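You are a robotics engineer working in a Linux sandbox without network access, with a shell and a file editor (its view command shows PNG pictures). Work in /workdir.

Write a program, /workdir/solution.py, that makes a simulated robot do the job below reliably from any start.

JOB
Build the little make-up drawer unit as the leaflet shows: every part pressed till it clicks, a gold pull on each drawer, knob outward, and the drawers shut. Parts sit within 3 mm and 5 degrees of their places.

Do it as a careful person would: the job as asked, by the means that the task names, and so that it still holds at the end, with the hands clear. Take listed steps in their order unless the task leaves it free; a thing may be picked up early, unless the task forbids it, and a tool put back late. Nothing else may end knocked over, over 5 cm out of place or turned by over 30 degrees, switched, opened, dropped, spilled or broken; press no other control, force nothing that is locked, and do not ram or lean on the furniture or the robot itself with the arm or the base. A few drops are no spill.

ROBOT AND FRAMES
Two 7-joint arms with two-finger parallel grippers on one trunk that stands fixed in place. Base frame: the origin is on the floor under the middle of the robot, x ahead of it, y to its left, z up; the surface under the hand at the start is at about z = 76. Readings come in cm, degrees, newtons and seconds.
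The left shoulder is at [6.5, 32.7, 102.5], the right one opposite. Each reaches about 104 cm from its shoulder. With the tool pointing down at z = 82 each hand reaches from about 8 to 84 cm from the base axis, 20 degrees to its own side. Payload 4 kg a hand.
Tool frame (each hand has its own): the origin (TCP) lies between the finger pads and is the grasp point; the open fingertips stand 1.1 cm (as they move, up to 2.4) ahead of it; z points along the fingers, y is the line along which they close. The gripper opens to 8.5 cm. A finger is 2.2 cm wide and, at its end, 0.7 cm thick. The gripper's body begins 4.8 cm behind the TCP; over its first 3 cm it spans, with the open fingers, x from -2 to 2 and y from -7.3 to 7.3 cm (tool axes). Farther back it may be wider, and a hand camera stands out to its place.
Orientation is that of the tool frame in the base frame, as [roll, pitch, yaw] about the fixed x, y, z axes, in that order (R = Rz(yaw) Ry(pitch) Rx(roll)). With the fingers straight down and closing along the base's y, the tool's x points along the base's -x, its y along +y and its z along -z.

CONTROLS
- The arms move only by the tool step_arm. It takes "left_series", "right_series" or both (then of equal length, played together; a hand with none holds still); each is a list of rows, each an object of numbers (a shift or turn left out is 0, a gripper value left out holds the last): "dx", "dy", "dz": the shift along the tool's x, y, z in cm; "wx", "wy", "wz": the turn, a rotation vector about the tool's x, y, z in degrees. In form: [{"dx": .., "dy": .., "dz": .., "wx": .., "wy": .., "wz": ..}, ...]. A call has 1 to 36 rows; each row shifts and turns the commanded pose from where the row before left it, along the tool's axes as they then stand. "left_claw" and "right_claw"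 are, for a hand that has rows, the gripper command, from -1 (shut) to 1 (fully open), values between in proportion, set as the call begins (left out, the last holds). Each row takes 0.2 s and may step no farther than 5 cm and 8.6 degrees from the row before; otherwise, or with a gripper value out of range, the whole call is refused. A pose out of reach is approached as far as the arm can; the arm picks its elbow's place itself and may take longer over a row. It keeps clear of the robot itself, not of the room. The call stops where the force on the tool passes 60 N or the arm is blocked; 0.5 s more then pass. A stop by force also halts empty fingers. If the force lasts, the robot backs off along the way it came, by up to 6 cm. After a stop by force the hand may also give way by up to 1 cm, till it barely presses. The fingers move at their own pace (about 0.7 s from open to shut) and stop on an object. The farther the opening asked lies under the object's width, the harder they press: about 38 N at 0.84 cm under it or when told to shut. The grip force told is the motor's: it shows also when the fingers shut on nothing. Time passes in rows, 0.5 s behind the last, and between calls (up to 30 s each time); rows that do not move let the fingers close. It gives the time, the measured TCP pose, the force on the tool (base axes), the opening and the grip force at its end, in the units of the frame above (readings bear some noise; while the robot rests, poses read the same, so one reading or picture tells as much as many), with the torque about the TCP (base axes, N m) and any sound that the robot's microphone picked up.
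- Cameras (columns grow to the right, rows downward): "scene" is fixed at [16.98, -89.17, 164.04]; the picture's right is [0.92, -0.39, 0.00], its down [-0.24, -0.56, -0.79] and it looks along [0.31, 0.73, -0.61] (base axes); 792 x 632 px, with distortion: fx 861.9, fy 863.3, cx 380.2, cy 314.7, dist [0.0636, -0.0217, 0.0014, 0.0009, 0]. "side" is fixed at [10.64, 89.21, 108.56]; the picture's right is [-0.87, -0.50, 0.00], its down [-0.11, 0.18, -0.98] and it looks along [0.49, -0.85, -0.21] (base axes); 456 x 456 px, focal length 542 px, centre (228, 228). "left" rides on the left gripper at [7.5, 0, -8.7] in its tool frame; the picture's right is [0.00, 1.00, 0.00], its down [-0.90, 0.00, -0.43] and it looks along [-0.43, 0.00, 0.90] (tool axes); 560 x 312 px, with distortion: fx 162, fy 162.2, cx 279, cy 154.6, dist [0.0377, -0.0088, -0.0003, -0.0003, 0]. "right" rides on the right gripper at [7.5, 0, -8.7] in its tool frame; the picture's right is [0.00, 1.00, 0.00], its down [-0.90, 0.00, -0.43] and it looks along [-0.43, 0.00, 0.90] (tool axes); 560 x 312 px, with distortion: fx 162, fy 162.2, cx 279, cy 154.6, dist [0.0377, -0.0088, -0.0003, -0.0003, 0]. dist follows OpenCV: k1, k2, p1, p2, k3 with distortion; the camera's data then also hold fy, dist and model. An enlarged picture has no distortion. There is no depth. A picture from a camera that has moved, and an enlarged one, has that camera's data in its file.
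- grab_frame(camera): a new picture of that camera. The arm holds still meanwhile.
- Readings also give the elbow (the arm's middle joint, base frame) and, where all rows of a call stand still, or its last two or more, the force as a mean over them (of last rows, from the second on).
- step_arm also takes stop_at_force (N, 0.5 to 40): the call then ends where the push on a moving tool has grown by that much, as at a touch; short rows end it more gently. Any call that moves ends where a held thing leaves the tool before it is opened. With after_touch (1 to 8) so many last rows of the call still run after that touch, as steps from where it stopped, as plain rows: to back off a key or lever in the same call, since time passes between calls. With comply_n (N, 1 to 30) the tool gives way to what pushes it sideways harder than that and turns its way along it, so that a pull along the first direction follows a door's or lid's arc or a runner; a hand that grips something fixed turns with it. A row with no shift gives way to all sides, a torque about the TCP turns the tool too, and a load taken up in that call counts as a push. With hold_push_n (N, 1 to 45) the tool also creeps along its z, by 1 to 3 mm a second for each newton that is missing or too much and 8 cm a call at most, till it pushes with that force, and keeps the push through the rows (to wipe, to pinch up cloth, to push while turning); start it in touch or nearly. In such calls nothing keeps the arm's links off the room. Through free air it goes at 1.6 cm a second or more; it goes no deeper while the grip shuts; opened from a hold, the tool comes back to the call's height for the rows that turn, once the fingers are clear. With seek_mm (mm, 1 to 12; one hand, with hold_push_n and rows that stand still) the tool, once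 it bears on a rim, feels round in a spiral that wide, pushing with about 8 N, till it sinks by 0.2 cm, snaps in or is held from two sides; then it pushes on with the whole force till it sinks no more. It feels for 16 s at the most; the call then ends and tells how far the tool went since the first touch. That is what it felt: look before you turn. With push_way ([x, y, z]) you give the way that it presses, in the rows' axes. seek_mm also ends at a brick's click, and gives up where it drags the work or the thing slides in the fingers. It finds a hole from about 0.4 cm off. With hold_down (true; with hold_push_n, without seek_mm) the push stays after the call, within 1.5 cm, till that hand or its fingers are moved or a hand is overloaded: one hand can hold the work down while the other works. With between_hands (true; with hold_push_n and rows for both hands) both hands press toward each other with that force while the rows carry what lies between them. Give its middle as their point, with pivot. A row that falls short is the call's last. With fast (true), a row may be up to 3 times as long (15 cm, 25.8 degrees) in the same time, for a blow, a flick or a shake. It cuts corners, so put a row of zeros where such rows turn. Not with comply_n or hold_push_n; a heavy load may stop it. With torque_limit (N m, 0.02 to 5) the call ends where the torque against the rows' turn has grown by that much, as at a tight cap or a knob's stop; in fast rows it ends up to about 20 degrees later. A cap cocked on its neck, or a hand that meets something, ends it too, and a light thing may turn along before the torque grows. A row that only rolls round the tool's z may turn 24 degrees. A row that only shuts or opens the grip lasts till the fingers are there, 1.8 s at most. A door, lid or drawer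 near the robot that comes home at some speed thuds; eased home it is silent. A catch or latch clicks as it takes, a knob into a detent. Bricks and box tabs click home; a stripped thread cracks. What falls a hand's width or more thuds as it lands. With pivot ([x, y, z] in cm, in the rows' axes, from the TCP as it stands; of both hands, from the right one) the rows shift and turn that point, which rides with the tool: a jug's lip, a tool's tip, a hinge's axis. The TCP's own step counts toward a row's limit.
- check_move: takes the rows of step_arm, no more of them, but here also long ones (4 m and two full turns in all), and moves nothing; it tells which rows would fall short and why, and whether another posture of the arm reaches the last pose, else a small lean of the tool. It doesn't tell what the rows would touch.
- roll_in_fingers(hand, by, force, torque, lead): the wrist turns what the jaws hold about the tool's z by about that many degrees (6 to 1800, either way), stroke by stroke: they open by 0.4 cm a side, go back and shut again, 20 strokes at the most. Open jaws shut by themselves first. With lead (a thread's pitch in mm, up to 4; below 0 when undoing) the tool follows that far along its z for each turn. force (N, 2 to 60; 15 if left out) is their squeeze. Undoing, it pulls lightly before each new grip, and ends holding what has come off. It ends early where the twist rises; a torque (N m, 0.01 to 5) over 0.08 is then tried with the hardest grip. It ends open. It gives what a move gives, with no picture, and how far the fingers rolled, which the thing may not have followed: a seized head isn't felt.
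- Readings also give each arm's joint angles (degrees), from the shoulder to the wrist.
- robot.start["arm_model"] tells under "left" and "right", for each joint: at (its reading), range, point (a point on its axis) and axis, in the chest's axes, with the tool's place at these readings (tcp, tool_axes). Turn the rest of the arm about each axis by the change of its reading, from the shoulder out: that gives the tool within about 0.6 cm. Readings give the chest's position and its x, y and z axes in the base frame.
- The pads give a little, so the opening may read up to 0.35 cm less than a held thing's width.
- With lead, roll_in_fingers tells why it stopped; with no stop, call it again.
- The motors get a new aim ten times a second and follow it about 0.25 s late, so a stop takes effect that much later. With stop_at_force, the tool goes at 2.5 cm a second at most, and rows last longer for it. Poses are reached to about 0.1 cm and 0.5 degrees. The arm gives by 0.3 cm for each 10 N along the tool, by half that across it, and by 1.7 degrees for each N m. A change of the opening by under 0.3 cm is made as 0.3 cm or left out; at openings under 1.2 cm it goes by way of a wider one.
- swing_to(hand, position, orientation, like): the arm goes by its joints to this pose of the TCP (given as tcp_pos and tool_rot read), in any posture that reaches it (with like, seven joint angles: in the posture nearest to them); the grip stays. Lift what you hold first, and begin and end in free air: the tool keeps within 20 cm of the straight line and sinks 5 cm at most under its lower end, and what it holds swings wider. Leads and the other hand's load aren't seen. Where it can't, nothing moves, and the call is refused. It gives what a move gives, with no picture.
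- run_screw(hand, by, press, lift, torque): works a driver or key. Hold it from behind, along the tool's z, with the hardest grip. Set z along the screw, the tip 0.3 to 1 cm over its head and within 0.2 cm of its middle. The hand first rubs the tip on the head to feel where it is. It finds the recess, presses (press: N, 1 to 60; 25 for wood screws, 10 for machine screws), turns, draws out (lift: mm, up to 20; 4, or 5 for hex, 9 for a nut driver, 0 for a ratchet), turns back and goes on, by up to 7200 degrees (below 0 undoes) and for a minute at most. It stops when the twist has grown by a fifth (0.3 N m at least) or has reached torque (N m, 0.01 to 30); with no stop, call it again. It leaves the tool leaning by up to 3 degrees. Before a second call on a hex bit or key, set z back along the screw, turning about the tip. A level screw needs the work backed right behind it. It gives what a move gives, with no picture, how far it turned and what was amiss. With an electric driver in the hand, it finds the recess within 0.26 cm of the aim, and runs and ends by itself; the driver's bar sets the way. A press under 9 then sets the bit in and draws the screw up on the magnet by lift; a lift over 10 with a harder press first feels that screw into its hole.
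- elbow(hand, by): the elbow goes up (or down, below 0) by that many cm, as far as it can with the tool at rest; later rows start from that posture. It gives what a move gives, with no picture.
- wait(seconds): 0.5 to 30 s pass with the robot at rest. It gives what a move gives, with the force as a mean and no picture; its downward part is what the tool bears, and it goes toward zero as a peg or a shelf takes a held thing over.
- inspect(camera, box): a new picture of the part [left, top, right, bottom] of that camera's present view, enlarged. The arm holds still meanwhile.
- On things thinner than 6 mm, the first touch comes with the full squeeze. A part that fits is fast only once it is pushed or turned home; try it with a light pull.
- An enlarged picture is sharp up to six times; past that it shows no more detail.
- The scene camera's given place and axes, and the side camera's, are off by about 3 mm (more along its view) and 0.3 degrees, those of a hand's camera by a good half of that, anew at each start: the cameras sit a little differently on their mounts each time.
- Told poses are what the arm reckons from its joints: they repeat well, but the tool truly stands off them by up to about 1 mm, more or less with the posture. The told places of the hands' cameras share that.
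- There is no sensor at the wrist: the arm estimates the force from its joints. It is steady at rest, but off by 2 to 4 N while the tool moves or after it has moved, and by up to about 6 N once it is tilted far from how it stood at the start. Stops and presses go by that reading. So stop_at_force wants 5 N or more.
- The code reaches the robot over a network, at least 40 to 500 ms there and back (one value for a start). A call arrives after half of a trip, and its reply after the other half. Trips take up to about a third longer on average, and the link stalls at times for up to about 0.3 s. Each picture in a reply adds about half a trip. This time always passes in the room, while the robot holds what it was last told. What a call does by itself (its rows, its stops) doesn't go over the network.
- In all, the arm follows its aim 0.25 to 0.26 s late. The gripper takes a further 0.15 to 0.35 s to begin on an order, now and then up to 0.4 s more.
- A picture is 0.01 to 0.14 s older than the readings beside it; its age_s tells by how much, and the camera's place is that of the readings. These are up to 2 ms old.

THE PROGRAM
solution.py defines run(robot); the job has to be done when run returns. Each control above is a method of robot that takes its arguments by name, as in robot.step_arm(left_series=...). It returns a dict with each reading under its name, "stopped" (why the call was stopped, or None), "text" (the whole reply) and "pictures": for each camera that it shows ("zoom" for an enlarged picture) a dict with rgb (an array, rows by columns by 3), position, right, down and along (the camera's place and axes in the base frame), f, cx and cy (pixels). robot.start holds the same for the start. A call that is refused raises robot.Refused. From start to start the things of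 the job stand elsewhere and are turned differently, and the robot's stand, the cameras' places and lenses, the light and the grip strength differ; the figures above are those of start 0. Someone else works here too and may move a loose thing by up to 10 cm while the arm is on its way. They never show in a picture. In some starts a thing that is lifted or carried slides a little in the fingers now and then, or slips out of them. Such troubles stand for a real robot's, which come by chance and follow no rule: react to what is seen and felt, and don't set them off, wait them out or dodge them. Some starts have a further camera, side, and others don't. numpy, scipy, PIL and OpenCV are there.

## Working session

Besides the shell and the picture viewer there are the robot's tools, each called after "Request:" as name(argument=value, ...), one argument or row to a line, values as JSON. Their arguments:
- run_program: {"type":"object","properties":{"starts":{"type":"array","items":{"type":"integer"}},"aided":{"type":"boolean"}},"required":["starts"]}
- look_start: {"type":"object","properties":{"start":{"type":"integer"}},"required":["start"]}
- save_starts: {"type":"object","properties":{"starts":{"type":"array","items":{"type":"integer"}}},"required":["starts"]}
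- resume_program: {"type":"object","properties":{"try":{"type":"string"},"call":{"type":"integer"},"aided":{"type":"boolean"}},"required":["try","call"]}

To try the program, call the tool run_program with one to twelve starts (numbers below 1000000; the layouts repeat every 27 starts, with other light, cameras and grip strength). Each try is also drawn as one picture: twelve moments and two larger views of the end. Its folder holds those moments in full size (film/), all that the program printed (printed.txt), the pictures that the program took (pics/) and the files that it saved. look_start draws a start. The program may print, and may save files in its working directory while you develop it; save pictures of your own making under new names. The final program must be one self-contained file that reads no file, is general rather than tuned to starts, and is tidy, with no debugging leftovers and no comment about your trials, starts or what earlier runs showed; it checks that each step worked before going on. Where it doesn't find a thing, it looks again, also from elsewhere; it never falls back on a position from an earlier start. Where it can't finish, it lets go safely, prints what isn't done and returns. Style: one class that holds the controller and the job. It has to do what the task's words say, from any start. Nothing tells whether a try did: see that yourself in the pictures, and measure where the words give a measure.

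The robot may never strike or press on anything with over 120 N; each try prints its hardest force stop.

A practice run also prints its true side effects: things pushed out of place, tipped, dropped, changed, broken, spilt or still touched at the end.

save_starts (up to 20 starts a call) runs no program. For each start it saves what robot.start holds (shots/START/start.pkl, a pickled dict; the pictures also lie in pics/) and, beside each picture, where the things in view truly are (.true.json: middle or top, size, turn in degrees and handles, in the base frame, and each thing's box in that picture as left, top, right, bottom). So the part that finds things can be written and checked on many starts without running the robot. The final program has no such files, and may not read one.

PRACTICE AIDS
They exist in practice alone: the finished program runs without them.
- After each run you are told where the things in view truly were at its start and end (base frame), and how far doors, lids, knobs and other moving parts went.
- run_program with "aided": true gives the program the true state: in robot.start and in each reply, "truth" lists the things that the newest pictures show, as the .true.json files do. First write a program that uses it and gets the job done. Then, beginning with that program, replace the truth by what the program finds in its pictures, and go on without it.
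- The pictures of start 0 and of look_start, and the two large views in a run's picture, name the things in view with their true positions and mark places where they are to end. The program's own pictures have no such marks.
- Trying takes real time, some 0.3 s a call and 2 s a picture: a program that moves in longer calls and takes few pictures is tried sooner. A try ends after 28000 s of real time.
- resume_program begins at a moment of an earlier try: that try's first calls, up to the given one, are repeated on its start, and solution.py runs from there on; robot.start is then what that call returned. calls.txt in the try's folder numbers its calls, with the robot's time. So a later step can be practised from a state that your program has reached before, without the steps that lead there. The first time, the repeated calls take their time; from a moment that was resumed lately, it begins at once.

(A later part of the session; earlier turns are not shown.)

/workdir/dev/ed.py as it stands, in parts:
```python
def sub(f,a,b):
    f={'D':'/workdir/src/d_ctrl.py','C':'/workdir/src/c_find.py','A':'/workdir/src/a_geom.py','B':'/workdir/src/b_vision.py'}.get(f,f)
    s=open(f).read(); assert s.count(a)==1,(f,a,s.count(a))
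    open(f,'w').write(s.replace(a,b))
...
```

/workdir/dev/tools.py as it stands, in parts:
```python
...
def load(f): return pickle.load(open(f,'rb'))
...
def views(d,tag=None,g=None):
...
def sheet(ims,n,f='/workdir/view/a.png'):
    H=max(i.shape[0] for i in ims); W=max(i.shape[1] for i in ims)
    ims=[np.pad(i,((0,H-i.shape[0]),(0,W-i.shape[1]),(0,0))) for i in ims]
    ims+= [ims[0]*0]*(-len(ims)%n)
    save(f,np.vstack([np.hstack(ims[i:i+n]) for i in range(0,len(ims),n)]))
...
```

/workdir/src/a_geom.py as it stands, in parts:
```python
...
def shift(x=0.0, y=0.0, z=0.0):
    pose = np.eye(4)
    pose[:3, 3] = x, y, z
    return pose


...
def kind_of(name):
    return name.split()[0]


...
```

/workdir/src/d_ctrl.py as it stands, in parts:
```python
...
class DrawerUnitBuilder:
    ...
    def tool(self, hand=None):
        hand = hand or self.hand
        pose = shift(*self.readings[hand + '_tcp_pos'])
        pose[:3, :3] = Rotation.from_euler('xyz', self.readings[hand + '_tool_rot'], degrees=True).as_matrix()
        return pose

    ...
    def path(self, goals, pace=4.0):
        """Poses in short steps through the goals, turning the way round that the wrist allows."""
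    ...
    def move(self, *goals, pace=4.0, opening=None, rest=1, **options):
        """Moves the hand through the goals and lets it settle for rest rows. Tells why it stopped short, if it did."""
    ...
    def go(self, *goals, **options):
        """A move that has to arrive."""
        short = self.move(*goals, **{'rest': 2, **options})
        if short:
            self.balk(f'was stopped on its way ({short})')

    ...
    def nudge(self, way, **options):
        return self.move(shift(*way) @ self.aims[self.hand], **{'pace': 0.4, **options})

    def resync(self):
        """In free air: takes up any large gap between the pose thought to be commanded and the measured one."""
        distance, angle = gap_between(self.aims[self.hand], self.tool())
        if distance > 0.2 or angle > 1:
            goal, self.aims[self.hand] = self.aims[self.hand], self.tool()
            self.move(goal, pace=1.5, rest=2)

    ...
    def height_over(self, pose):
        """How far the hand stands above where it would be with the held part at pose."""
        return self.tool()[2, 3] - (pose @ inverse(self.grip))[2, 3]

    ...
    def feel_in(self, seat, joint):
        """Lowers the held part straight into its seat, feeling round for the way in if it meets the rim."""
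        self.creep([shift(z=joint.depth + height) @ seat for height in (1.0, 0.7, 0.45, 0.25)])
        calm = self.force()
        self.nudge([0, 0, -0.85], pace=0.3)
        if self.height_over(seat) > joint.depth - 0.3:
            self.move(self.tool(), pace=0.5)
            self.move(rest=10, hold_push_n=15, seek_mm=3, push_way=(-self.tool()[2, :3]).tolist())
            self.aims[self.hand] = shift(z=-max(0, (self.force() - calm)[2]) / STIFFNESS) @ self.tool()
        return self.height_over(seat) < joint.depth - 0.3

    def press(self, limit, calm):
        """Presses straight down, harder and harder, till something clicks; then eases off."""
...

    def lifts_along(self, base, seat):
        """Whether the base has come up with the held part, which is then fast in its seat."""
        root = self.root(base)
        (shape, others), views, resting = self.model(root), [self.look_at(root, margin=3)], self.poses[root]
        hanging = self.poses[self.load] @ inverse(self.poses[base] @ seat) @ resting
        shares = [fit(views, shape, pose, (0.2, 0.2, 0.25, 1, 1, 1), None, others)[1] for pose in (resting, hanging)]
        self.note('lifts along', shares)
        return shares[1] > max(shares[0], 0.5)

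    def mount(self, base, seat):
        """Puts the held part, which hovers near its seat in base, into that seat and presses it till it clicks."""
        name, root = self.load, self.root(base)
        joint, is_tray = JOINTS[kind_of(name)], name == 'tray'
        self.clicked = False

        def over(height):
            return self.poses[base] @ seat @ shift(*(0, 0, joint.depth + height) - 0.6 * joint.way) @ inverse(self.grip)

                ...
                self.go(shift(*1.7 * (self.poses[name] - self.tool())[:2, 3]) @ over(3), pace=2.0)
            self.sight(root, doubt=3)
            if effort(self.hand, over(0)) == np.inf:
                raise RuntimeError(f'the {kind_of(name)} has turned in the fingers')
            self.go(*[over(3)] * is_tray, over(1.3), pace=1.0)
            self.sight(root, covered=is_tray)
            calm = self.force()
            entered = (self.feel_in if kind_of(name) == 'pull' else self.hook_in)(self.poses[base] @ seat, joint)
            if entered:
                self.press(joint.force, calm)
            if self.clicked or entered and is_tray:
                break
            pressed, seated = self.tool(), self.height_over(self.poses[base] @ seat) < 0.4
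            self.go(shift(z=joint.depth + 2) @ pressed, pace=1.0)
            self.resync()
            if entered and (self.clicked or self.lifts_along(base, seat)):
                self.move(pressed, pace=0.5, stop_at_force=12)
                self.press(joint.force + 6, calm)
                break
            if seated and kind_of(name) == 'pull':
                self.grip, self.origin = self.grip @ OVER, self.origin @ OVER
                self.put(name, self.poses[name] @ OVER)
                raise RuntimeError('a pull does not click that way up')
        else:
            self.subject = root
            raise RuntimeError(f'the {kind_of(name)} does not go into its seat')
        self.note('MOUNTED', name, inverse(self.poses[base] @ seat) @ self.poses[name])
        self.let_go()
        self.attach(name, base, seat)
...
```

```bash
cd /workdir && python3 - <<'E'
import sys; sys.path.insert(0,'dev')
from tools import *
V=views('runs/035_start125')
sheet([V[i].rgb for i in (51,52,55,56,57,58)],2)
E
cat dev/drop2.py; cat dev/drops.sh; cat dev/back2.py | head -60
```

```text
class Dropper(Dev):
    drops={}
    def go(s,*goals,**o):
        k=s.load and kind_of(s.load)
        if k in s.drops and o.get('pace')==2.0 and (len(goals)>2 or k=='back'):
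            s.drops[k]-=1
            if s.drops[k]<0:
                poses=s.path(goals,2.0); n=max(3,min(len(poses)-2,int((1+s.drops.pop(k))*len(poses))))
                s.move(*poses[1:n],pace=2.01,rest=0); s.say('DROP',s.load,len(s.family(s.load)),s.poses[s.load])
                name=s.load; s.load=None
                s.move(*poses[n:n+4],pace=2.01,opening=s.width+1.0,rest=1)
                s.put(name,s.tool()@s.grip); s.subject=name
                raise RuntimeError('induced slip')
        return super().go(*goals,**o)
Dev=Dropper
def main(b):
    rng=np.random.default_rng(int(abs(b.readings['right_tcp_pos'][0]*1000+b.readings['left_tcp_pos'][1]*100+b.robot.start['pictures']['left']['f']*1e3)))
    b.drops={'drawer':rng.integers(4)+rng.uniform(.2,.9),'pull':rng.integers(3)+rng.uniform(.2,.9)}
    if rng.random()<0.5: b.drops['back']=rng.integers(2)+rng.uniform(.3,.9)
    b.say('DROPS',b.drops)
    b.tag='cal'; b.build(); b.tag='end'
    b.say('DONE',_tm.process_time())
#!/bin/bash
for d in /workdir/runs/$1_start*; do echo "== ${d##*/}"; sed -n '/^DROP/,$p' $d/log.txt | grep -E '^(DROP|SETBACK|lost|examined|PLAN|MOUNTED|RESULT.* [^N]|Trace|[A-Za-z]+Error)' | sed -E 's/ +/ /g; s/^(examined [a-z]+ ?[0-9]?) \[[^]]*\]/\1/; s/^(PLAN [a-z]+ ?[0-9]? [a-z]+ [-0-9.]+).*/\1/; s/^(MOUNTED [a-z]+).*/\1/; s/\.[0-9]{2}([] ])/\1/g; s/(0\.[0-9]{2})[0-9]{3,}/\1/' | head -${2:-40} | tr '\n' '|' | sed 's/|DROP/\nDROP/g'; echo; done
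import sys; sys.path.insert(0,'/workdir/dev')
from tools import *
import glob,re,types,os,time,itertools
cv2.setNumThreads(1)
g=src(); globals().update({k:g[k] for k in ('shift','turn','SHAPES','fit','seen_edges','place_of','shape_of','FIXTURES','carry','middle_of','rotvec_of')})
np.set_printoptions(precision=2,suppress=True,linewidth=200)
def getview(f):
    v=load(f); w=g['view_of'](dict(rgb=v['rgb'],position=v['eye'],right=v['axes'][0],down=v['axes'][1],along=v['axes'][2],f=v['f'],cx=v['centre'][0],cy=v['centre'][1]))
    return types.SimpleNamespace(**{**vars(w),**v})
ims=[]
for d in sys.argv[1:]:
    L=open(d+'/log.txt').read().split('\n'); i=[k for k,l in enumerate(L) if l.startswith('DROP back')][0]
    drop=np.array(L[i].split('[')[1].split(']')[0].split(),float)
    idx=[int(m[1]) for l in L[i:] if (m:=re.match(r'  #\d+ view (\d+)',l))][:4]
    V=[getview(f'{d}/v{k:03d}.pkl') for k in idx]
    B=g['DrawerUnitBuilder'].__new__(g['DrawerUnitBuilder']); B.poses=dict(V[-1].poses); B.fitted={}; B.load=None
    tr=[t['centre'] for v in V for t in v.truth or [] if 'back' in t['name']]
    t=time.time()
    starts=[shift(drop[0]+dx,drop[1]+7+dy,76.7)@turn(z=yaw)@turn(y=tilt) for dx,dy,yaw,tilt in itertools.product((-4,-2,0,2),(-10,-6,-2,2),(-8,0,8),range(-40,31,14))]
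    m,s,_,p=B.best_fit(['back'],V,starts,(0.5,1,0.4,1,4,3))
    print(d,'drop',drop[:3],'merit %.1f share %.2f'%(m,s),middle_of('back',p),rotvec_of(p),'truth',tr[-1:],round(time.time()-t,1))
    for v in V:
        if len(seen_edges(v,SHAPES['back'],p)[0])>30: ims.append(draw(g,v,[(SHAPES['back'],p,(255,0,0))],1))
sheet(ims[:12],3,f'/workdir/view/b{len(sys.argv)}.png')
```

View /workdir/view/a.png

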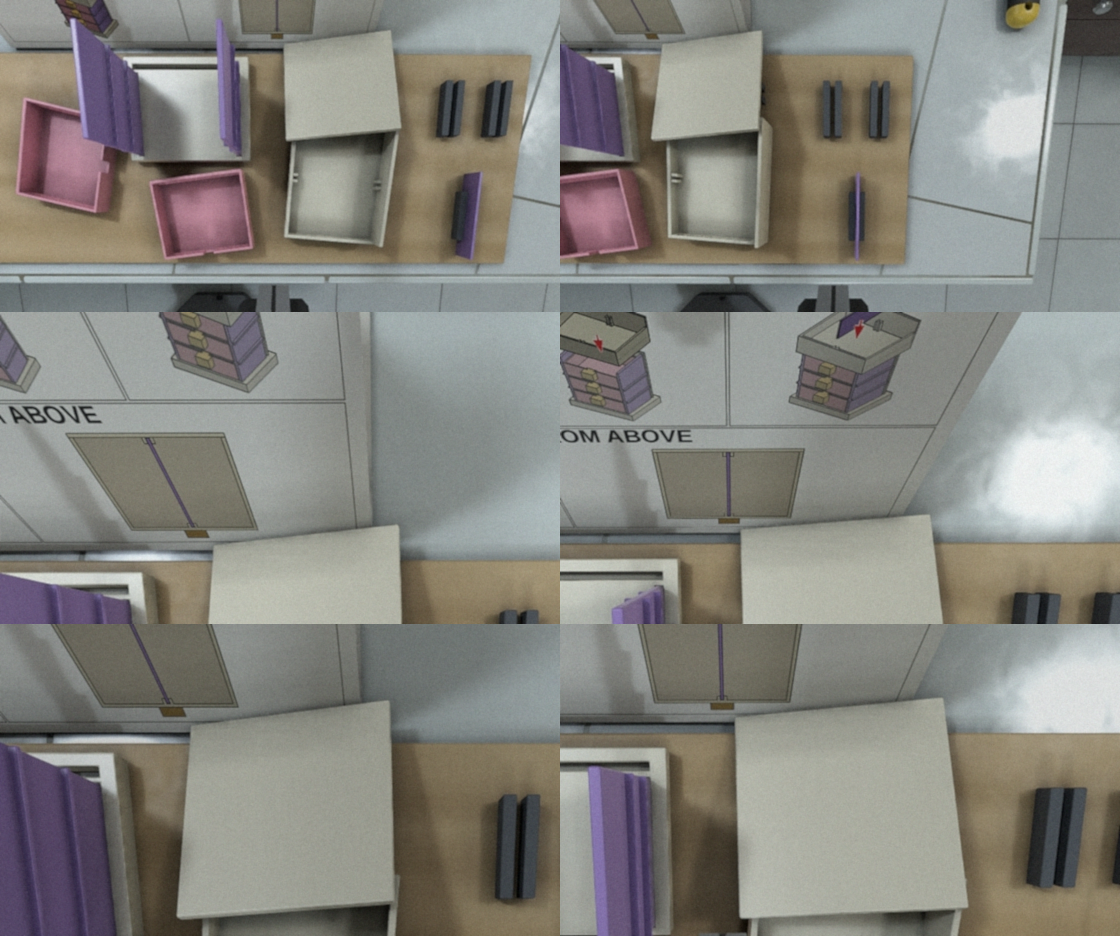

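```bash
cd /workdir && cat > /tmp/pt.py <<'E'
import pickle,glob,re,numpy as np
out=[]
for d in sorted(glob.glob('runs/019_start*')+glob.glob('runs/02[46]_start*')+glob.glob('runs/03[05]_start*')):
    try: L=open(d+'/log.txt').read().split('\n')
    except: continue
    seq=[];last=None
    for l in L:
        m=re.match(r'  #\d+ view (\d+)',l)
        if m: last=int(m[1])
        if l.startswith('PLAN'): seq=[]
        m=re.match(r'measure (pull \d) 2 \[([^]]*)\] (\S+)',l)
        if m:
            v=pickle.load(open(f'{d}/v{last-3:03d}.pkl','rb')); P=v['poses'][m[1]]
            T=[t for t in v['truth'] or [] if 'pull' in t['name']]
            if T:
                t=min(T,key=lambda t:np.linalg.norm(np.array(t['centre'])-P[:3,3]))
                bel=np.degrees(np.arccos(np.clip(P[2,2],-1,1)))
                seq.append(f"true {t['tilt']:.0f} bel {bel:.1f} d {float(m[2].split()[4]):.1f}")
        if l.startswith('pressed') and seq: out.append((d[5:],seq,l[7:])); seq=[]
for d,seq,l in out: print(d,' | '.join(seq),re.sub(r' +',' ',l))
E
python3 /tmp/pt.py | cut -c1-130
```

```text
019_start0 true 1 bel 0.3 d 0.3 | true 1 bel 0.2 d -0.1  [-4.1 0. 10. ] True
019_start0 true 1 bel 0.2 d -0.9 | true 1 bel 0.3 d 0.7  [-0.6 0.9 6.4] True
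019_start0 true 2 bel 0.0 d -3.7 | true 3 bel 0.1 d -0.3  [-2.4 -0.7 7.6] True
019_start1 true 1 bel 0.3 d -0.3 | true 1 bel 0.1 d -0.4  [-0.2 -1.3 6.7] True
019_start1 true 4 bel 0.9 d -0.4 | true 4 bel 0.8 d 0.1  [-2.3 0.2 6.9] True
019_start1 true 2 bel 0.1 d 4.5 | true 3 bel 0.3 d 0.4  [-1.6 -0.5 5.5] True
019_start10 true 3 bel 0.5 d 1.0 | true 4 bel 0.4 d -0.2  [-3.4 -1.3 13.4] True
019_start10 true 0 bel 0.5 d 0.9 | true 1 bel 0.4 d -0.0  [-0.1 -0.1 0.7] True
019_start10 true 1 bel 0.2 d 0.1 | true 1 bel 0.0 d -0.2  [-0.9 -1.4 1.3] True
019_start12 true 1 bel 0.0 d -1.7 | true 1 bel 0.3 d 0.1  [-4.2 -0.2 7.6] True
019_start12 true 2 bel 0.6 d 1.3 | true 3 bel 0.5 d 0.2  [-0.8 2.4 8.5] True
019_start12 true 2 bel 0.1 d 1.5 | true 3 bel 0.4 d 0.1  [-0.7 1.1 8.1] True
019_start13 true 5 bel 1.0 d 0.2 | true 5 bel 0.9 d -0.3  [-2.6 1.5 13.3] True
019_start13 true 2 bel 0.0 d -1.0 | true 1 bel 0.3 d 0.1  [1. 0.4 7.7] True
019_start13 true 2 bel 0.1 d 3.3 | true 2 bel 0.4 d 0.1  [0.5 0.8 0.7] True
019_start15 true 1 bel 0.6 d 1.4 | true 2 bel 0.8 d 0.4  [-1.7 0.1 6.6] True
019_start15 true 0 bel 0.2 d 0.6 | true 0 bel 0.3 d 0.3  [4.2 0.2 1.9] True
019_start15 true 179 bel 0.2 d 2.3 | true 179 bel 0.3 d 0.1  [-2.8 1. 17.6] False
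019_start15 true 0 bel 0.1 d 0.5 | true 1 bel 0.1 d 0.4  [-2.7 3. 0.3] True
019_start16 true 2 bel 0.3 d 0.6 | true 2 bel 0.2 d -0.1  [-0.5 -2.3 -0.9] True
019_start16 true 1 bel 0.7 d 0.7 | true 1 bel 0.8 d -0.1  [-0.2 -0.9 3.1] True
019_start16 true 2 bel 0.4 d 0.9 | true 1 bel 0.3 d 1.2  [-1.5 0.9 7.2] True
019_start24 true 0 bel 0.1 d 0.8 | true 1 bel 0.4 d -0.4  [-1.4 0.4 7.4] True
019_start24 true 0 bel 0.3 d 1.1 | true 1 bel 0.5 d 1.1  [-2.1 2. 7.6] True
019_start24 true 1 bel 0.2 d -2.1 | true 2 bel 0.1 d -0.3  [-0.7 -0.1 8. ] True
019_start5 true 0 bel 0.0 d -0.1 | true 0 bel 0.1 d 0.5  [-3.5 0.4 12.9] True
019_start5 true 0 bel 0.3 d -0.7 | true 1 bel 0.1 d -0.1  [-1.9 -0.2 6.2] True
019_start5 true 0 bel 0.4 d -2.2 | true 2 bel 0.2 d -0.2  [-1.2 0.1 1.7] True
019_start6 true 2 bel 0.9 d 2.7 | true 2 bel 0.6 d 0.3  [-0.7 -1.5 2. ] True
019_start6 true 1 bel 0.0 d -0.1 | true 1 bel 0.1 d 0.6  [-0.5 0.2 6.8] True
019_start6 true 1 bel 0.1 d 3.3 | true 2 bel 0.4 d 0.2  [-2.1 0. 8.9] True
019_start9 true 1 bel 0.6 d 2.1 | true 3 bel 0.5 d 0.2  [-1.6 0.9 11.1] True
019_start9 true 2 bel 0.1 d -0.8 | true 2 bel 0.3 d -0.0  [0.3 0.3 1.8] True
019_start9 true 0 bel 0.2 d 3.2 | true 3 bel 0.1 d 0.0  [-1.5 0.2 5.7] True
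024_start24 true 1 bel 0.2 d 1.7 | true 1 bel 0.1 d -0.5  [-0.7 1.7 7.8] True
024_start24 true 2 bel 0.8 d -1.0 | true 2 bel 0.6 d 0.1  [-1.8 1.4 12.8] True
024_start24 true 0 bel 0.1 d -2.5 | true 2 bel 0.2 d -0.4  [-1.6 1.1 6.9] True
024_start71 true 1 bel 0.4 d 1.4 | true 2 bel 0.2 d -0.0  [-0.7 2. 9.9] True
024_start71 true 3 bel 0.4 d -3.2 | true 1 bel 0.5 d -0.1  [-1.4 1.2 8.9] True
024_start71 true 3 bel 0.3 d 0.1 | true 3 bel 0.1 d -0.0  [-2.4 0.6 5.8] True
024_start73 true 1 bel 0.2 d -0.2 | true 1 bel 0.3 d -0.3  [-1.7 1. 8.2] True
024_start73 true 1 bel 0.7 d 1.1 | true 1 bel 0.4 d 0.6  [-1.6 0.3 6. ] True
024_start73 true 1 bel 0.4 d 2.2 | true 2 bel 0.2 d 0.2  [-0.6 -0.1 4.3] True
024_start74 true 2 bel 0.6 d 0.8 | true 2 bel 0.4 d 0.2  [-0.8 -1.2 -1.7] True
024_start74 true 1 bel 0.1 d 0.0 | true 1 bel 0.1 d 0.1  [-1.3 0.3 8. ] True
024_start74 true 176 bel 0.5 d -3.4 | true 179 bel 0.8 d -0.6  [-4.2 1.1 22.8] False
024_start74 true 179 bel 0.5 d -0.4 | true 179 bel 0.5 d 0.1  [-4.6 0.7 18.2] False
024_start74 true 3 bel 0.2 d 2.2 | true 1 bel 0.2 d 0.1  [-4.7 0. 19.8] False
024_start79 true 2 bel 0.2 d -0.5 | true 1 bel 0.2 d 0.1  [-2.6 1.6 9.5] True
024_start79 true 1 bel 0.6 d -0.2 | true 1 bel 0.7 d 0.2  [-1.8 1.2 0. ] True
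024_start79 true 2 bel 0.2 d 0.4 | true 2 bel 0.5 d 0.5  [ 0.5 -1.3 -0.4] True
024_start8 true 2 bel 0.2 d -0.7 | true 1 bel 0.2 d -0.1  [0.2 0.6 7.9] True
024_start8 true 2 bel 1.0 d -3.2 | true 1 bel 0.6 d -0.8  [-0.5 -0.7 4. ] True
024_start8 true 1 bel 0.5 d -0.8 | true 0 bel 0.6 d 0.1  [1.3 0.4 2.2] True
024_start80 true 2 bel 0.9 d -3.2 | true 3 bel 0.6 d -0.3  [-3. 0.6 7.5] True
024_start80 true 3 bel 0.2 d 6.2 | true 3 bel 0.1 d 0.7  [-4.4 0.9 15.8] True
024_start80 true 0 bel 0.1 d 3.3 | true 3 bel 0.2 d 0.1  [-1.9 0. 6.6] True
026_start56 true 179 bel 0.2 d -1.2 | true 178 bel 0.2 d -0.1  [-2.9 3.2 17.1] False
026_start56 true 0 bel 0.2 d -0.5 | true 1 bel 0.4 d 0.1  [-1.8 1.1 6.8] True
026_start56 true 3 bel 1.1 d 4.6 | true 3 bel 0.7 d 0.3  [-1.9 1.5 4. ] True
026_start56 true 1 bel 0.8 d 2.3 | true 1 bel 0.1 d 0.0  [-4.1 -0.6 11.8] True
026_start63 true 1 bel 0.7 d 0.0 | true 1 bel 0.3 d 0.1  [-1.3 1.9 7.4] True
026_start63 true 1 bel 0.2 d -1.0 | true 2 bel 0.2 d 0.0  [-1.5 0.8 9.3] True
026_start63 true 0 bel 0.2 d -1.0 | true 1 bel 0.2 d 0.1  [-2.6 0.5 9.3] True
030_start120 true 1 bel 0.2 d 0.1 | true 1 bel 0.3 d -0.1  [-1. 1.5 7.4] True
030_start120 true 1 bel 0.8 d 1.9 | true 3 bel 0.7 d -0.0  [-1.7 0.2 11.9] True
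030_start120 true 1 bel 0.1 d 2.7 | true 2 bel 0.5 d 0.2  [-1.2 0.5 5. ] True
030_start124 true 2 bel 0.2 d -2.0 | true 0 bel 0.3 d 0.1  [-0.8 1.3 9.2] True
030_start124 true 1 bel 1.2 d 3.5 | true 2 bel 0.7 d 0.4  [-0.4 -1. 3.9] True
030_start124 true 0 bel 0.3 d -0.8 | true 0 bel 0.2 d 0.0  [-2.1 0.4 9. ] True
030_start125 true 6 bel 0.2 d 0.7 | true 5 bel 0.4 d 0.1 | true 5 bel 0.6 d 2.9 | true 2 bel 0.5 d 0.6  [-1.8 2.3 18.2] False
030_start125 true 1 bel 0.3 d 2.9 | true 2 bel 0.4 d -0.2  [-3.1 1.4 21. ] False
030_start125 true 2 bel 0.4 d 0.4 | true 3 bel 0.4 d -0.3  [-3. 1.4 22.2] False
030_start125 true 2 bel 0.4 d 0.2 | true 2 bel 0.4 d -0.3  [-2.7 0.4 23.5] False
030_start125 true 1 bel 0.9 d -0.8 | true 1 bel 0.8 d -0.0  [-4.1 3.2 11.9] True
030_start125 true 1 bel 0.2 d -2.7 | true 3 bel 0.4 d 0.4  [0.2 2.4 4.7] True
030_start125 true 2 bel 0.2 d 0.5 | true 1 bel 0.2 d -0.3  [-1.6 0. 2.9] True
035_start110 true 0 bel 0.1 d -2.3 | true 3 bel 0.2 d -0.2  [-2.6 1.8 24.7] False
035_start120 true 1 bel 0.3 d -0.7 | true 1 bel 0.1 d -0.0  [-1.4 0.8 6.6] True
035_start120 true 2 bel 0.8 d 2.6 | true 4 bel 0.9 d -0.0  [-0.2 -1.6 5.1] True
035_start120 true 1 bel 0.2 d 2.7 | true 2 bel 0.3 d 0.2  [-0.1 1.5 4.3] True
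035_start123 true 1 bel 0.2 d 0.5 | true 1 bel 0.2 d -0.2  [ 2.5 -1.5 1.4] True
035_start123 true 2 bel 0.3 d 0.5 | true 2 bel 0.1 d -0.2  [-0.9 -1.3 5.4] True
035_start123 true 2 bel 0.3 d 2.7 | true 3 bel 0.2 d 0.1  [-0.3 1.1 6.6] True
035_start124 true 1 bel 0.0 d -2.8 | true 2 bel 0.4 d -0.0  [-0.5 -1.2 0.7] True
035_start124 true 1 bel 0.9 d 2.1 | true 3 bel 0.8 d 0.2  [-2.5 1. 7.7] True
035_start124 true 2 bel 0.0 d 0.3 | true 2 bel 0.2 d 0.7  [-0.9 -0.3 7.6] True
035_start132 true 1 bel 0.3 d -0.5 | true 2 bel 0.5 d 0.0  [-0.8 0.9 7.3] True
035_start132 true 3 bel 0.7 d 3.4 | true 4 bel 0.6 d 0.5  [-0.4 1. 5. ] True
035_start132 true 0 bel 0.1 d -2.7 | true 3 bel 0.4 d -0.8  [-2.7 0.4 13.8] True
035_start133 true 2 bel 0.2 d -0.8 | true 1 bel 0.3 d -0.2  [-1.2 0.5 7.3] True
035_start133 true 2 bel 0.6 d -2.3 | true 0 bel 0.4 d -0.6  [1.3 0.1 0.3] True
035_start133 true 3 bel 0.0 d 3.0 | true 0 bel 0.1 d 0.6  [-0.1 0.8 2.1] True
035_start134 true 4 bel 0.6 d 1.0 | true 4 bel 0.6 d -0.4  [-2.9 -0.3 8.6] True
035_start134 true 1 bel 0.3 d 0.1 | true 1 bel 0.4 d -0.1  [-1.8 0. 12.8] True
035_start134 true 3 bel 0.5 d 3.6 | true 3 bel 0.3 d 0.4  [-1.8 0.2 5.9] True
```

```bash
cd /workdir && for r in 030_start125 024_start74; do echo == $r; grep -nE "^(PLAN|SETBACK|MOUNTED|pressed)" runs/$r/log.txt | sed -E 's/ +/ /g' | cut -c1-100 | sed -n '10,40p'; done; python3 - <<'E'
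import pickle,glob,re,numpy as np
for d in ['runs/030_start125','runs/024_start74']:
    L=open(d+'/log.txt').read().split('\n')
    for i,l in enumerate(L):
        if l.startswith('pressed') and 'False' in l and float(l.split(']')[0].split()[-1])>15:
            vs=[int(m[1]) for x in L[:i] if (m:=re.match(r'  #\d+ view (\d+)',x))]
            for k in (vs[-1]-3,vs[-1]+1):
                v=pickle.load(open(f'{d}/v{k:03d}.pkl','rb'))
                n=v['load'] 
                if not n: print(d,i,k,'noload'); continue
                P=v['poses'][n]
                print(d,i,k,n,[(t['name'][-4:],t['centre'],round(t['yaw']),round(t['tilt'])) for t in v['truth'] if np.linalg.norm(np.array(t['centre'])[:2]-P[:2,3])<7.5])
            print('\n'.join(re.sub(r' q=.*','',x)[:150] for x in L[i-8:i+1]))
E
```

```text
== 030_start125
265:PLAN drawer 3 left 0.27 0.9 [ -0.36 5.25 3.39 0. 165. 0. ]
279:PLAN pull 3 left 0.6 0.9 [ 0. 0. 2.13 127.28 127.28 -0. ]
341:pressed [-1.8 2.3 18.2] False
370:pressed [-3.1 1.4 21. ] False
400:pressed [-3. 1.4 22.2] False
430:pressed [-2.7 0.4 23.5] False
433:SETBACK the pull does not go into its seat
462:PLAN pull 3 left 0.85 0.9 [ 0. 0. 2.13 127.28 127.28 -0. ]
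498:pressed [-4.1 3.2 11.9] True
500:MOUNTED pull 3 [ 0.12 -0.27 0. 0.11 -0.26 0.2 ]
505:PLAN drawer 3 left 0.99 0.9 [ -7.31 -0. 3.9 -171.67 0. -54.13]
580:PLAN drawer 2 right 0.1 0.9 [ 0. 5.25 3.38 -180. 0. 0. ]
593:PLAN pull 2 left 4.39 0.9 [ 0. 0.63 2.35 119.27 119.27 -15.7 ]
630:pressed [0.2 2.4 4.7] True
632:MOUNTED pull 2 [-0.03 -0.13 0.07 -0.8 -0.04 0.11]
637:PLAN drawer 2 left 0.28 0.9 [ -0.36 5.25 3.39 0. 165. 0. ]
650:PLAN drawer 2 left 1.05 0.9 [ -7.31 -0. 3.9 -171.67 0. -54.13]
725:PLAN drawer 1 left 0.59 0.9 [ -4.55 -0. 3.38 -127.28 127.28 0. ]
739:PLAN pull 1 left 2.52 0.9 [ -1.48 -0. 2.34 -178.46 0. -23.49]
773:pressed [-1.6 0. 2.9] True
775:MOUNTED pull 1 [-0.13 -0.09 0.12 0.14 -1.57 -0.32]
780:PLAN drawer 1 left 1.27 0.9 [ -7.31 -0. 3.9 -171.67 0. -54.13]
856:PLAN tray right 0.56 0.9 [ -0.36 6.8 4.14 -178.46 0. -23.49]
891:pressed [-0.7 -0.4 6.8] False
893:MOUNTED tray [ 0.02 0.06 0.17 0.03 -0.38 -0.2 ]
899:PLAN tray right 0.18 0.9 [ -0.41 -0. 4.63 -179.32 0. -15.69]
909:pressed [-3.9 -1.7 25.4] True
912:PLAN divider right 1.54 0.55 [ -0.36 -0. 4.39 -178.46 0. -23.49]
949:pressed [-4.4 -0.3 13. ] True
951:MOUNTED divider [ 0.03 0. 0.16 0.04 -0.13 0.28]
== 024_start74
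234:PLAN pull 2 left 0.0 0.9 [ -0. -0. 1.83 -127.28 127.28 0. ]
268:pressed [-0.8 -1.2 -1.7] True
270:MOUNTED pull 2 [-0. 0.07 -0.08 0.43 -0.08 0.11]
275:PLAN drawer 2 left 2.34 0.9 [ -7.31 -0. 3.9 -171.67 0. -54.13]
350:PLAN drawer 3 right 0.32 0.9 [ -4.55 0.36 3.39 119.27 -119.27 15.7 ]
364:PLAN pull 3 left 0.5 0.9 [ -0. -0. 1.83 -127.28 127.28 0. ]
400:pressed [-1.3 0.3 8. ] True
402:MOUNTED pull 3 [-0.06 -0.14 0.15 -0.06 -0.04 -0.03]
407:PLAN drawer 3 left 0.34 0.9 [ -0.36 5.25 3.39 0. 165. 0. ]
420:PLAN drawer 3 left 1.11 0.9 [ -7.31 -0. 3.9 -171.67 0. -54.13]
495:PLAN pull 1 left 1.01 0.9 [ -2.67 -0. -0. -127.28 0. -127.28]
504:SETBACK the pull slipped out of the fingers
523:PLAN pull 1 left 0.1 0.9 [ 0. 0. 1.83 127.28 127.28 -0. ]
561:pressed [-4.2 1.1 22.8] False
564:SETBACK a pull does not click that way up
588:PLAN pull 1 left 4.24 0.9 [ -2.14 -0. 1.29 -166.3 0. -68.88]
592:SETBACK the pull is not where it was
611:PLAN pull 1 left 3.81 0.9 [ -2.14 -0. 1.29 -166.3 0. -68.88]
619:SETBACK the left hand was stopped on its way (out of reach)
642:PLAN pull 1 left 0.02 0.9 [ -0. -0. 1.83 -127.28 127.28 0. ]
679:pressed [-4.6 0.7 18.2] False
682:SETBACK a pull does not click that way up
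705:PLAN pull 1 right 3.5 0.9 [ -2.06 -0. -2.09 -46.59 0. -173.87]
720:PLAN pull 1 left 2.58 0.9 [ -2.14 0. 1.29 0. 135. 0. ]
759:pressed [-4.7 0. 19.8] False
762:SETBACK a pull does not click that way up
runs/030_start125 340 91 pull 3 [('awer', [55.9, 16.4, 78.4], -180, 0), ('pull', [56.1, 21.6, 82.6], -180, 2)]
runs/030_start125 340 95 pull 3 [('awer', [55.9, 16.4, 78.4], -180, 0), ('pull', [56.1, 21.6, 84.2], -180, 1)]
creep [-0.01 -0.01 -0.05  0.14  0.12  0.21]
  #241 l t=506.7 n=2  p=[56.07, 21.58, 83.62] r=[-179.7, 4.5, 0.7] F=[-0.3, -0.2, 0.4] w=2.16
creep [ 0.01 -0.04  0.03 -0.06 -0.38 -0.35]
  #242 l t=507.9 n=2  p=[55.98, 21.6, 83.43] r=[179.8, 4.7, 0.1] F=[-0.1, -1.1, 0.9] w=2.16
creep [0.01 0.05 0.02 0.14 0.12 0.21]
  #243 l t=509.5 n=4  p=[55.99, 21.49, 82.65] r=[179.7, 4.6, 0.1] F=[0.0, -0.2, 2.9] w=2.16
  #244 l t=510.9 n=3  p=[56.03, 21.56, 82.62] r=[179.7, 4.6, 0.1] F=[-2.7, -1.0, 11.1] w=2.16
  #245 l t=512.4 n=3  p=[56.04, 21.56, 82.62] r=[179.7, 4.3, 0.1] F=[-2.8, 0.9, 18.1] w=2.16
pressed [-1.8  2.3 18.2] False
runs/030_start125 369 99 pull 3 [('awer', [55.9, 16.4, 78.4], -180, 0), ('pull', [56.2, 21.6, 82.6], -180, 2)]
runs/030_start125 369 103 pull 3 [('awer', [55.9, 16.4, 78.4], -180, 0), ('pull', [56.2, 21.6, 84.3], -179, 2)]
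creep [-0.06  0.1  -0.04  0.25  0.13  0.13]
  #259 l t=524.9 n=2  p=[56.25, 21.6, 83.66] r=[-179.9, 7.0, 0.1] F=[2.0, 0.8, -0.2] w=2.16
creep [ 0.02 -0.05 -0.02 -0.45 -0.17  0.17]
  #260 l t=526.3 n=2  p=[56.18, 21.64, 83.43] r=[179.8, 7.7, 0.6] F=[0.4, -1.1, 0.7] w=2.16
creep [ 0.04  0.04  0.01  0.25  0.14 -0.37]
  #261 l t=527.9 n=4  p=[56.26, 21.59, 82.65] r=[179.8, 7.6, 0.6] F=[-0.5, 1.3, 4.4] w=2.16
  #262 l t=529.3 n=3  p=[56.25, 21.59, 82.64] r=[179.7, 7.4, 0.6] F=[-1.2, 1.5, 11.5] w=2.16
  #263 l t=530.7 n=3  p=[56.25, 21.6, 82.63] r=[179.5, 7.2, 0.5] F=[-2.5, 0.9, 19.9] w=2.16
pressed [-3.1  1.4 21. ] False
runs/030_start125 399 107 pull 3 [('awer', [55.9, 16.4, 78.4], -180, 0), ('pull', [56.2, 21.6, 82.6], -180, 3)]
runs/030_start125 399 111 pull 3 [('awer', [56.0, 16.4, 78.4], -180, 0), ('pull', [56.1, 21.6, 84.3], -180, 2)]
  #277 l t=543.3 n=2  p=[56.23, 21.63, 83.66] r=[-179.8, 7.5, 0.6] F=[-0.7, -0.5, -0.4] w=2.16
creep [ 0.02 -0.02  0.05 -0.11 -0.18 -0.33]
  #278 l t=544.5 n=2  p=[56.21, 21.59, 83.54] r=[179.7, 7.7, 0.0] F=[0.7, -0.2, 2.2] w=2.16
creep [-0.04  0.01 -0.03  0.09  0.31  0.2 ]
  #279 l t=546.0 n=4  p=[56.18, 21.54, 82.65] r=[179.7, 7.7, 0.0] F=[-0.2, -0.7, 2.3] w=2.16
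  #280 l t=547.5 n=3  p=[56.18, 21.55, 82.64] r=[179.7, 7.6, 0.0] F=[-2.2, 0.3, 9.2] w=2.16
  #281 l t=548.9 n=3  p=[56.21, 21.55, 82.63] r=[179.5, 7.3, -0.1] F=[-4.5, -0.9, 17.2] w=2.16
  #282 l t=550.3 n=3  p=[56.23, 21.55, 82.62] r=[179.6, 7.1, 0.0] F=[-4.1, 0.7, 23.6] w=2.16
pressed [-3.   1.4 22.2] False
runs/030_start125 429 115 pull 3 [('awer', [56.0, 16.4, 78.4], -180, 0), ('pull', [56.3, 21.6, 82.6], -180, 2)]
runs/030_start125 429 119 pull 3 [('pull', [56.7, 25.7, 79.8], -89, 2)]
  #296 l t=562.9 n=2  p=[56.32, 21.65, 83.72] r=[-179.9, 7.1, 0.1] F=[0.7, 1.5, -1.6] w=2.16
creep [ 0.07 -0.03 -0.05 -0.41 -0.14  0.07]
  #297 l t=564.2 n=2  p=[56.32, 21.52, 83.47] r=[179.7, 7.8, 0.0] F=[-2.1, -0.4, 0.3] w=2.16
creep [-0.08 -0.01 -0.01  0.28  0.26  0.12]
  #298 l t=565.7 n=4  p=[56.36, 21.58, 82.66] r=[179.7, 7.7, 0.0] F=[-1.3, -2.0, 2.1] w=2.16
  #299 l t=567.2 n=3  p=[56.38, 21.53, 82.66] r=[179.9, 7.4, 0.3] F=[-1.3, 1.5, 10.0] w=2.16
  #300 l t=568.6 n=3  p=[56.38, 21.52, 82.65] r=[179.9, 7.2, 0.3] F=[-2.3, 2.4, 16.0] w=2.16
  #301 l t=570.1 n=3  p=[56.38, 21.5, 82.64] r=[179.8, 6.7, 0.3] F=[-1.3, 2.3, 24.0] w=2.16
pressed [-2.7  0.4 23.5] False
runs/024_start74 560 146 pull 1 [('awer', [72.9, 15.5, 78.4], -90, 0), ('pull', [67.8, 15.5, 82.0], 90, 179)]
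runs/024_start74 560 150 pull 1 [('pull', [61.9, 16.1, 79.3], -135, 180)]
creep [0.04 0.07 0.08 0.01 0.4  0.02]
  #379 l t=600.1 n=4  p=[67.68, 15.33, 81.94] r=[179.9, -4.1, 89.9] F=[1.0, -1.7, -1.5] w=2.16
  #380 l t=601.3 n=3  p=[67.67, 15.24, 81.47] r=[179.9, -4.1, 89.9] F=[0.7, -0.3, -1.2] w=2.16
  #381 l t=602.4 n=3  p=[67.74, 15.2, 81.08] r=[179.9, -4.1, 89.9] F=[0.9, 0.8, -0.4] w=2.16
  #382 l t=603.6 n=3  p=[67.77, 15.18, 80.97] r=[179.8, -4.1, 90.0] F=[-0.7, 1.3, 5.5] w=2.16
  #383 l t=604.9 n=3  p=[67.8, 15.17, 80.97] r=[179.7, -4.2, 90.0] F=[-2.8, 1.7, 11.3] w=2.16
  #384 l t=606.0 n=3  p=[67.82, 15.17, 80.97] r=[179.6, -3.9, 90.1] F=[-3.5, 2.3, 16.3] w=2.16
  #385 l t=607.2 n=3  p=[67.85, 15.17, 80.97] r=[179.4, -4.0, 90.1] F=[-4.8, 2.6, 22.6] w=2.16
pressed [-4.2  1.1 22.8] False
runs/024_start74 678 177 pull 1 [('awer', [73.1, 15.3, 78.4], -89, 0), ('pull', [67.9, 15.2, 82.1], 90, 179)]
runs/024_start74 678 181 pull 1 [('pull', [62.1, 16.0, 79.4], 90, 179)]
  #469 l t=803.7 n=2  p=[67.89, 15.39, 82.72] r=[179.6, -0.6, -89.3] F=[0.4, 0.1, 0.7] w=2.16
creep [ 0.02 -0.02  0.01  0.21 -0.19 -0.28]
  #470 l t=805.0 n=4  p=[67.98, 15.31, 82.35] r=[179.9, -0.7, -89.4] F=[0.4, 0.6, 6.8] w=2.16
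  #471 l t=806.0 n=2  p=[67.95, 15.22, 82.36] r=[179.9, -0.7, -89.4] F=[0.8, 1.0, 1.8] w=2.16
  #472 l t=813.3 n=10 {'hold_push_n': 15, 'seek_mm': 3, 'push_way': [-0.012217000835247169, -0.001745198111449752, 0.9999238466874081]} p=[67.9, 15.78
  #473 l t=814.5 n=3  p=[67.93, 15.76, 80.77] r=[-179.3, -0.8, -89.4] F=[-3.9, 2.1, 7.3] w=2.16
  #474 l t=815.6 n=3  p=[67.93, 15.76, 80.76] r=[-178.9, -0.8, -89.4] F=[-2.9, 2.7, 11.8] w=2.16
  #475 l t=816.8 n=3  p=[67.93, 15.75, 80.76] r=[-178.6, -0.8, -89.4] F=[-3.6, 2.9, 16.9] w=2.16
pressed [-4.6  0.7 18.2] False
runs/024_start74 758 195 pull 1 [('awer', [73.1, 15.6, 78.4], -89, 0), ('pull', [68.0, 15.7, 81.9], -89, 1)]
runs/024_start74 758 199 pull 1 [('pull', [62.0, 16.2, 79.4], 0, 90)]
  #529 l t=932.4 n=2  p=[66.25, 15.61, 82.52] r=[179.8, 47.3, -179.9] F=[0.1, 1.0, -0.7] w=2.41
creep [-0.03 -0.01  0.02  0.11 -0.12  0.22]
  #530 l t=933.8 n=4  p=[66.25, 15.58, 82.24] r=[179.9, 48.0, -179.9] F=[-0.9, 1.7, 7.7] w=2.41
  #531 l t=934.7 n=2  p=[66.26, 15.6, 82.25] r=[180.0, 48.1, -179.9] F=[0.1, 0.2, 1.0] w=2.41
  #532 l t=953.2 n=10 {'hold_push_n': 15, 'seek_mm': 3, 'push_way': [0.744311546231154, -8.174884380540703e-17, 0.6678325554710464]} p=[66.0, 15.51, 8
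  #533 l t=954.4 n=3  p=[66.01, 15.51, 80.74] r=[-178.8, 49.9, -177.5] F=[-0.9, 1.2, 5.2] w=2.41
  #534 l t=955.5 n=3  p=[66.03, 15.51, 80.68] r=[-178.7, 50.4, -177.3] F=[-1.4, 1.4, 11.1] w=2.41
  #535 l t=956.7 n=3  p=[66.04, 15.51, 80.65] r=[-178.5, 50.7, -177.3] F=[-3.9, 1.4, 17.8] w=2.41
pressed [-4.7  0.  19.8] False
```

```bash
cd /workdir && cat dev/ed.py && python3 - <<'E'
import sys; sys.path.insert(0,'/workdir/dev')
from ed import *
sub('D','''        self.nudge([0, 0, -0.85], pace=0.3)
        if self.height_over(seat) > joint.depth - 0.3:
''','''        self.nudge([0, 0, -1.45], pace=0.2, stop_at_force=9)
        if self.height_over(seat) > joint.depth - 0.7:
''')
sub('D','''        return self.height_over(seat) < joint.depth - 0.3

''','''        return self.height_over(seat) < joint.depth - 0.7

''')
s=open('src/d_ctrl.py').read()
a=s.index("    def lifts_along("); b=s.index("    def mount(")
s=s[:a]+'''    def regrip(self):
        """Lets the held part, which may have jammed askew in its seat, settle there, and grips it anew."""
        self.move(opening=self.width + 0.9, rest=4)
        self.move(opening=0, rest=5)

'''+s[b:]
open('src/d_ctrl.py','w').write(s)
sub('D','''            if entered:
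                self.press(joint.force, calm)
            if self.clicked or entered and is_tray:
                break
            pressed, seated = self.tool(), self.height_over(self.poses[base] @ seat) < 0.4
            self.go(shift(z=joint.depth + 2) @ pressed, pace=1.0)
            self.resync()
            if entered and (self.clicked or self.lifts_along(base, seat)):
                self.move(pressed, pace=0.5, stop_at_force=12)
                self.press(joint.force + 6, calm)
                break
            if seated and kind_of(name) == 'pull':
''','''            for extra in (0, 5) if entered else ():
                self.press(joint.force + extra, calm)
                if self.clicked or is_tray:
                    break
                self.regrip()
            if self.clicked or entered and is_tray:
                break
            seated = self.height_over(self.poses[base] @ seat) < 0.5
            self.go(shift(z=joint.depth + 2) @ self.tool(), pace=1.0)
            self.resync()
            if seated and kind_of(name) == 'pull':
''')
E
grep -n "seek_mm" runs/035_start1{23,24,33}/log.txt -B2 -A4 | sed -E 's/ q=\[[^]]*\]//; s/.push_way.: \[[^]]*\]//' | cut -c1-260
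```

```text
def sub(f,a,b):
    f={'D':'/workdir/src/d_ctrl.py','C':'/workdir/src/c_find.py','A':'/workdir/src/a_geom.py','B':'/workdir/src/b_vision.py'}.get(f,f)
    s=open(f).read(); assert s.count(a)==1,(f,a,s.count(a))
    open(f,'w').write(s.replace(a,b))
def between(f,a,b,new):
    """replace from the start of a up to (not including) b"""
    f={'D':'/workdir/src/d_ctrl.py','C':'/workdir/src/c_find.py','A':'/workdir/src/a_geom.py','B':'/workdir/src/b_vision.py'}.get(f,f)
    s=open(f).read(); assert s.count(a)==1,(f,a,s.count(a)); i=s.index(a); j=s.index(b,i+1)
    open(f,'w').write(s[:i]+new+s[j:])
runs/035_start123/log.txt-376-  #275 l t=542.4 n=4  p=[66.09, 11.05, 82.56] r=[-179.5, 0.2, 0.1] F=[-2.8, 0.2, 10.1] w=2.16  
runs/035_start123/log.txt-377-  #276 l t=543.6 n=3  p=[66.09, 11.03, 82.66] r=[-179.6, 0.2, 0.1] F=[0.3, 0.1, -0.6] w=2.16  
runs/035_start123/log.txt:378:  #277 l t=546.1 n=10 {'hold_push_n': 15, 'seek_mm': 3, } p=[66.11, 11.01, 81.08] r=[-179.1, 0.4, 0.2] F=[-0.5, -0.8, 1.2] w=2.16 stopped in row 10 (left hand): it sank and bears again, or is held from two sides; the commanded pos
runs/035_start123/log.txt-379-pressed [ 2.5 -1.5  1.4] True
runs/035_start123/log.txt-380-  #278 l t=547.2 n=2  p=[66.1, 11.01, 81.09] r=[-179.2, 0.4, 0.2] F=[-0.4, -0.6, 0.8] w=2.16  
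runs/035_start123/log.txt-381-MOUNTED pull 2 [-0.01 -0.06  0.12  0.   -0.57  0.03]
runs/035_start123/log.txt-382-  #279 l t=549.0 n=4 {'left_claw': -0.23529411764705888} p=[66.1, 11.01, 81.1] r=[-179.2, 0.4, 0.2] F=[-0.9, -0.5, -0.5] w=3.24  
--
runs/035_start124/log.txt-291-  #207 l t=365.3 n=4  p=[52.78, 6.54, 82.64] r=[179.6, 12.3, -178.1] F=[-0.9, 0.1, 11.5] w=2.17  
runs/035_start124/log.txt-292-  #208 l t=366.2 n=2  p=[52.71, 6.46, 82.67] r=[179.5, 12.3, -178.2] F=[0.5, -1.0, 3.8] w=2.17  
runs/035_start124/log.txt:293:  #209 l t=371.5 n=10 {'hold_push_n': 15, 'seek_mm': 3, } p=[53.02, 6.59, 81.09] r=[180.0, 13.1, -178.1] F=[0.1, -1.2, 3.8] w=2.17 stopped in row 10 (left hand): it sank and bears again, or is held from two sides; the commanded po
runs/035_start124/log.txt-294-pressed [-0.5 -1.2  0.7] True
runs/035_start124/log.txt-295-  #210 l t=372.5 n=2  p=[53.02, 6.58, 81.09] r=[179.9, 13.1, -178.0] F=[0.4, -1.8, 3.7] w=2.17  
runs/035_start124/log.txt-296-MOUNTED pull 3 [ 0.03  0.28 -0.18  0.86 -0.18  0.29]
runs/035_start124/log.txt-297-  #211 l t=374.3 n=4 {'left_claw': -0.23529411764705888} p=[53.01, 6.54, 81.0] r=[179.9, 13.1, -178.1] F=[0.5, -2.3, 2.0] w=3.25  
--
runs/035_start133/log.txt-396-  #272 l t=477.4 n=4  p=[62.78, 5.58, 82.36] r=[179.9, -3.3, -90.1] F=[-0.5, 0.8, 8.1] w=2.16  
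runs/035_start133/log.txt-397-  #273 l t=478.5 n=2  p=[62.78, 5.59, 82.32] r=[179.8, -3.4, -90.1] F=[1.3, 0.2, 1.6] w=2.16  
runs/035_start133/log.txt:398:  #274 l t=481.7 n=10 {'hold_push_n': 15, 'seek_mm': 3, } p=[62.77, 5.46, 80.85] r=[-179.8, -2.7, -90.0] F=[0.9, -0.5, 1.1] w=2.16 stopped in row 10 (left hand): it sank and bears again, or is held from two sides; the commanded po
runs/035_start133/log.txt-399-pressed [1.3 0.1 0.3] True
runs/035_start133/log.txt-400-  #275 l t=482.8 n=2  p=[62.77, 5.46, 80.85] r=[-179.8, -2.7, -90.0] F=[0.9, -0.6, 1.1] w=2.16  
runs/035_start133/log.txt-401-MOUNTED pull 3 [ 0.04 -0.09 -0.09  0.42 -0.68  0.03]
runs/035_start133/log.txt-402-  #276 l t=484.7 n=4 {'left_claw': -0.23529411764705888} p=[62.78, 5.45, 80.82] r=[-179.8, -2.7, -90.0] F=[1.5, -0.9, 0.0] w=3.24  
--
runs/035_start133/log.txt-527-  #357 l t=618.6 n=4  p=[67.43, 16.66, 82.45] r=[-179.9, 4.0, -89.7] F=[-3.9, 0.5, 9.8] w=2.4  
runs/035_start133/log.txt-528-  #358 l t=619.7 n=2  p=[67.42, 16.65, 82.44] r=[-179.8, 4.0, -89.7] F=[-1.5, 0.0, 3.4] w=2.4  
runs/035_start133/log.txt:529:  #359 l t=623.6 n=10 {'hold_push_n': 15, 'seek_mm': 3, } p=[67.47, 16.49, 80.92] r=[179.9, 4.7, -89.7] F=[-0.4, -0.1, 2.9] w=2.4 stopped in row 10 (left hand): it sank and bears again, or is held from two sides; the commanded pos
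runs/035_start133/log.txt-530-pressed [-0.1  0.8  2.1] True
runs/035_start133/log.txt-531-  #360 l t=624.7 n=2  p=[67.48, 16.52, 81.0] r=[179.7, 4.7, -89.7] F=[0.5, 0.1, 1.4] w=2.4  
runs/035_start133/log.txt-532-MOUNTED pull 1 [-0.14 -0.06  0.16  0.27 -0.91  0.1 ]
runs/035_start133/log.txt-533-  #361 l t=626.6 n=4 {'left_claw': -0.17647058823529416} p=[67.48, 16.52, 81.0] r=[179.7, 4.7, -89.7] F=[0.5, 0.2, 1.9] w=3.48  
```

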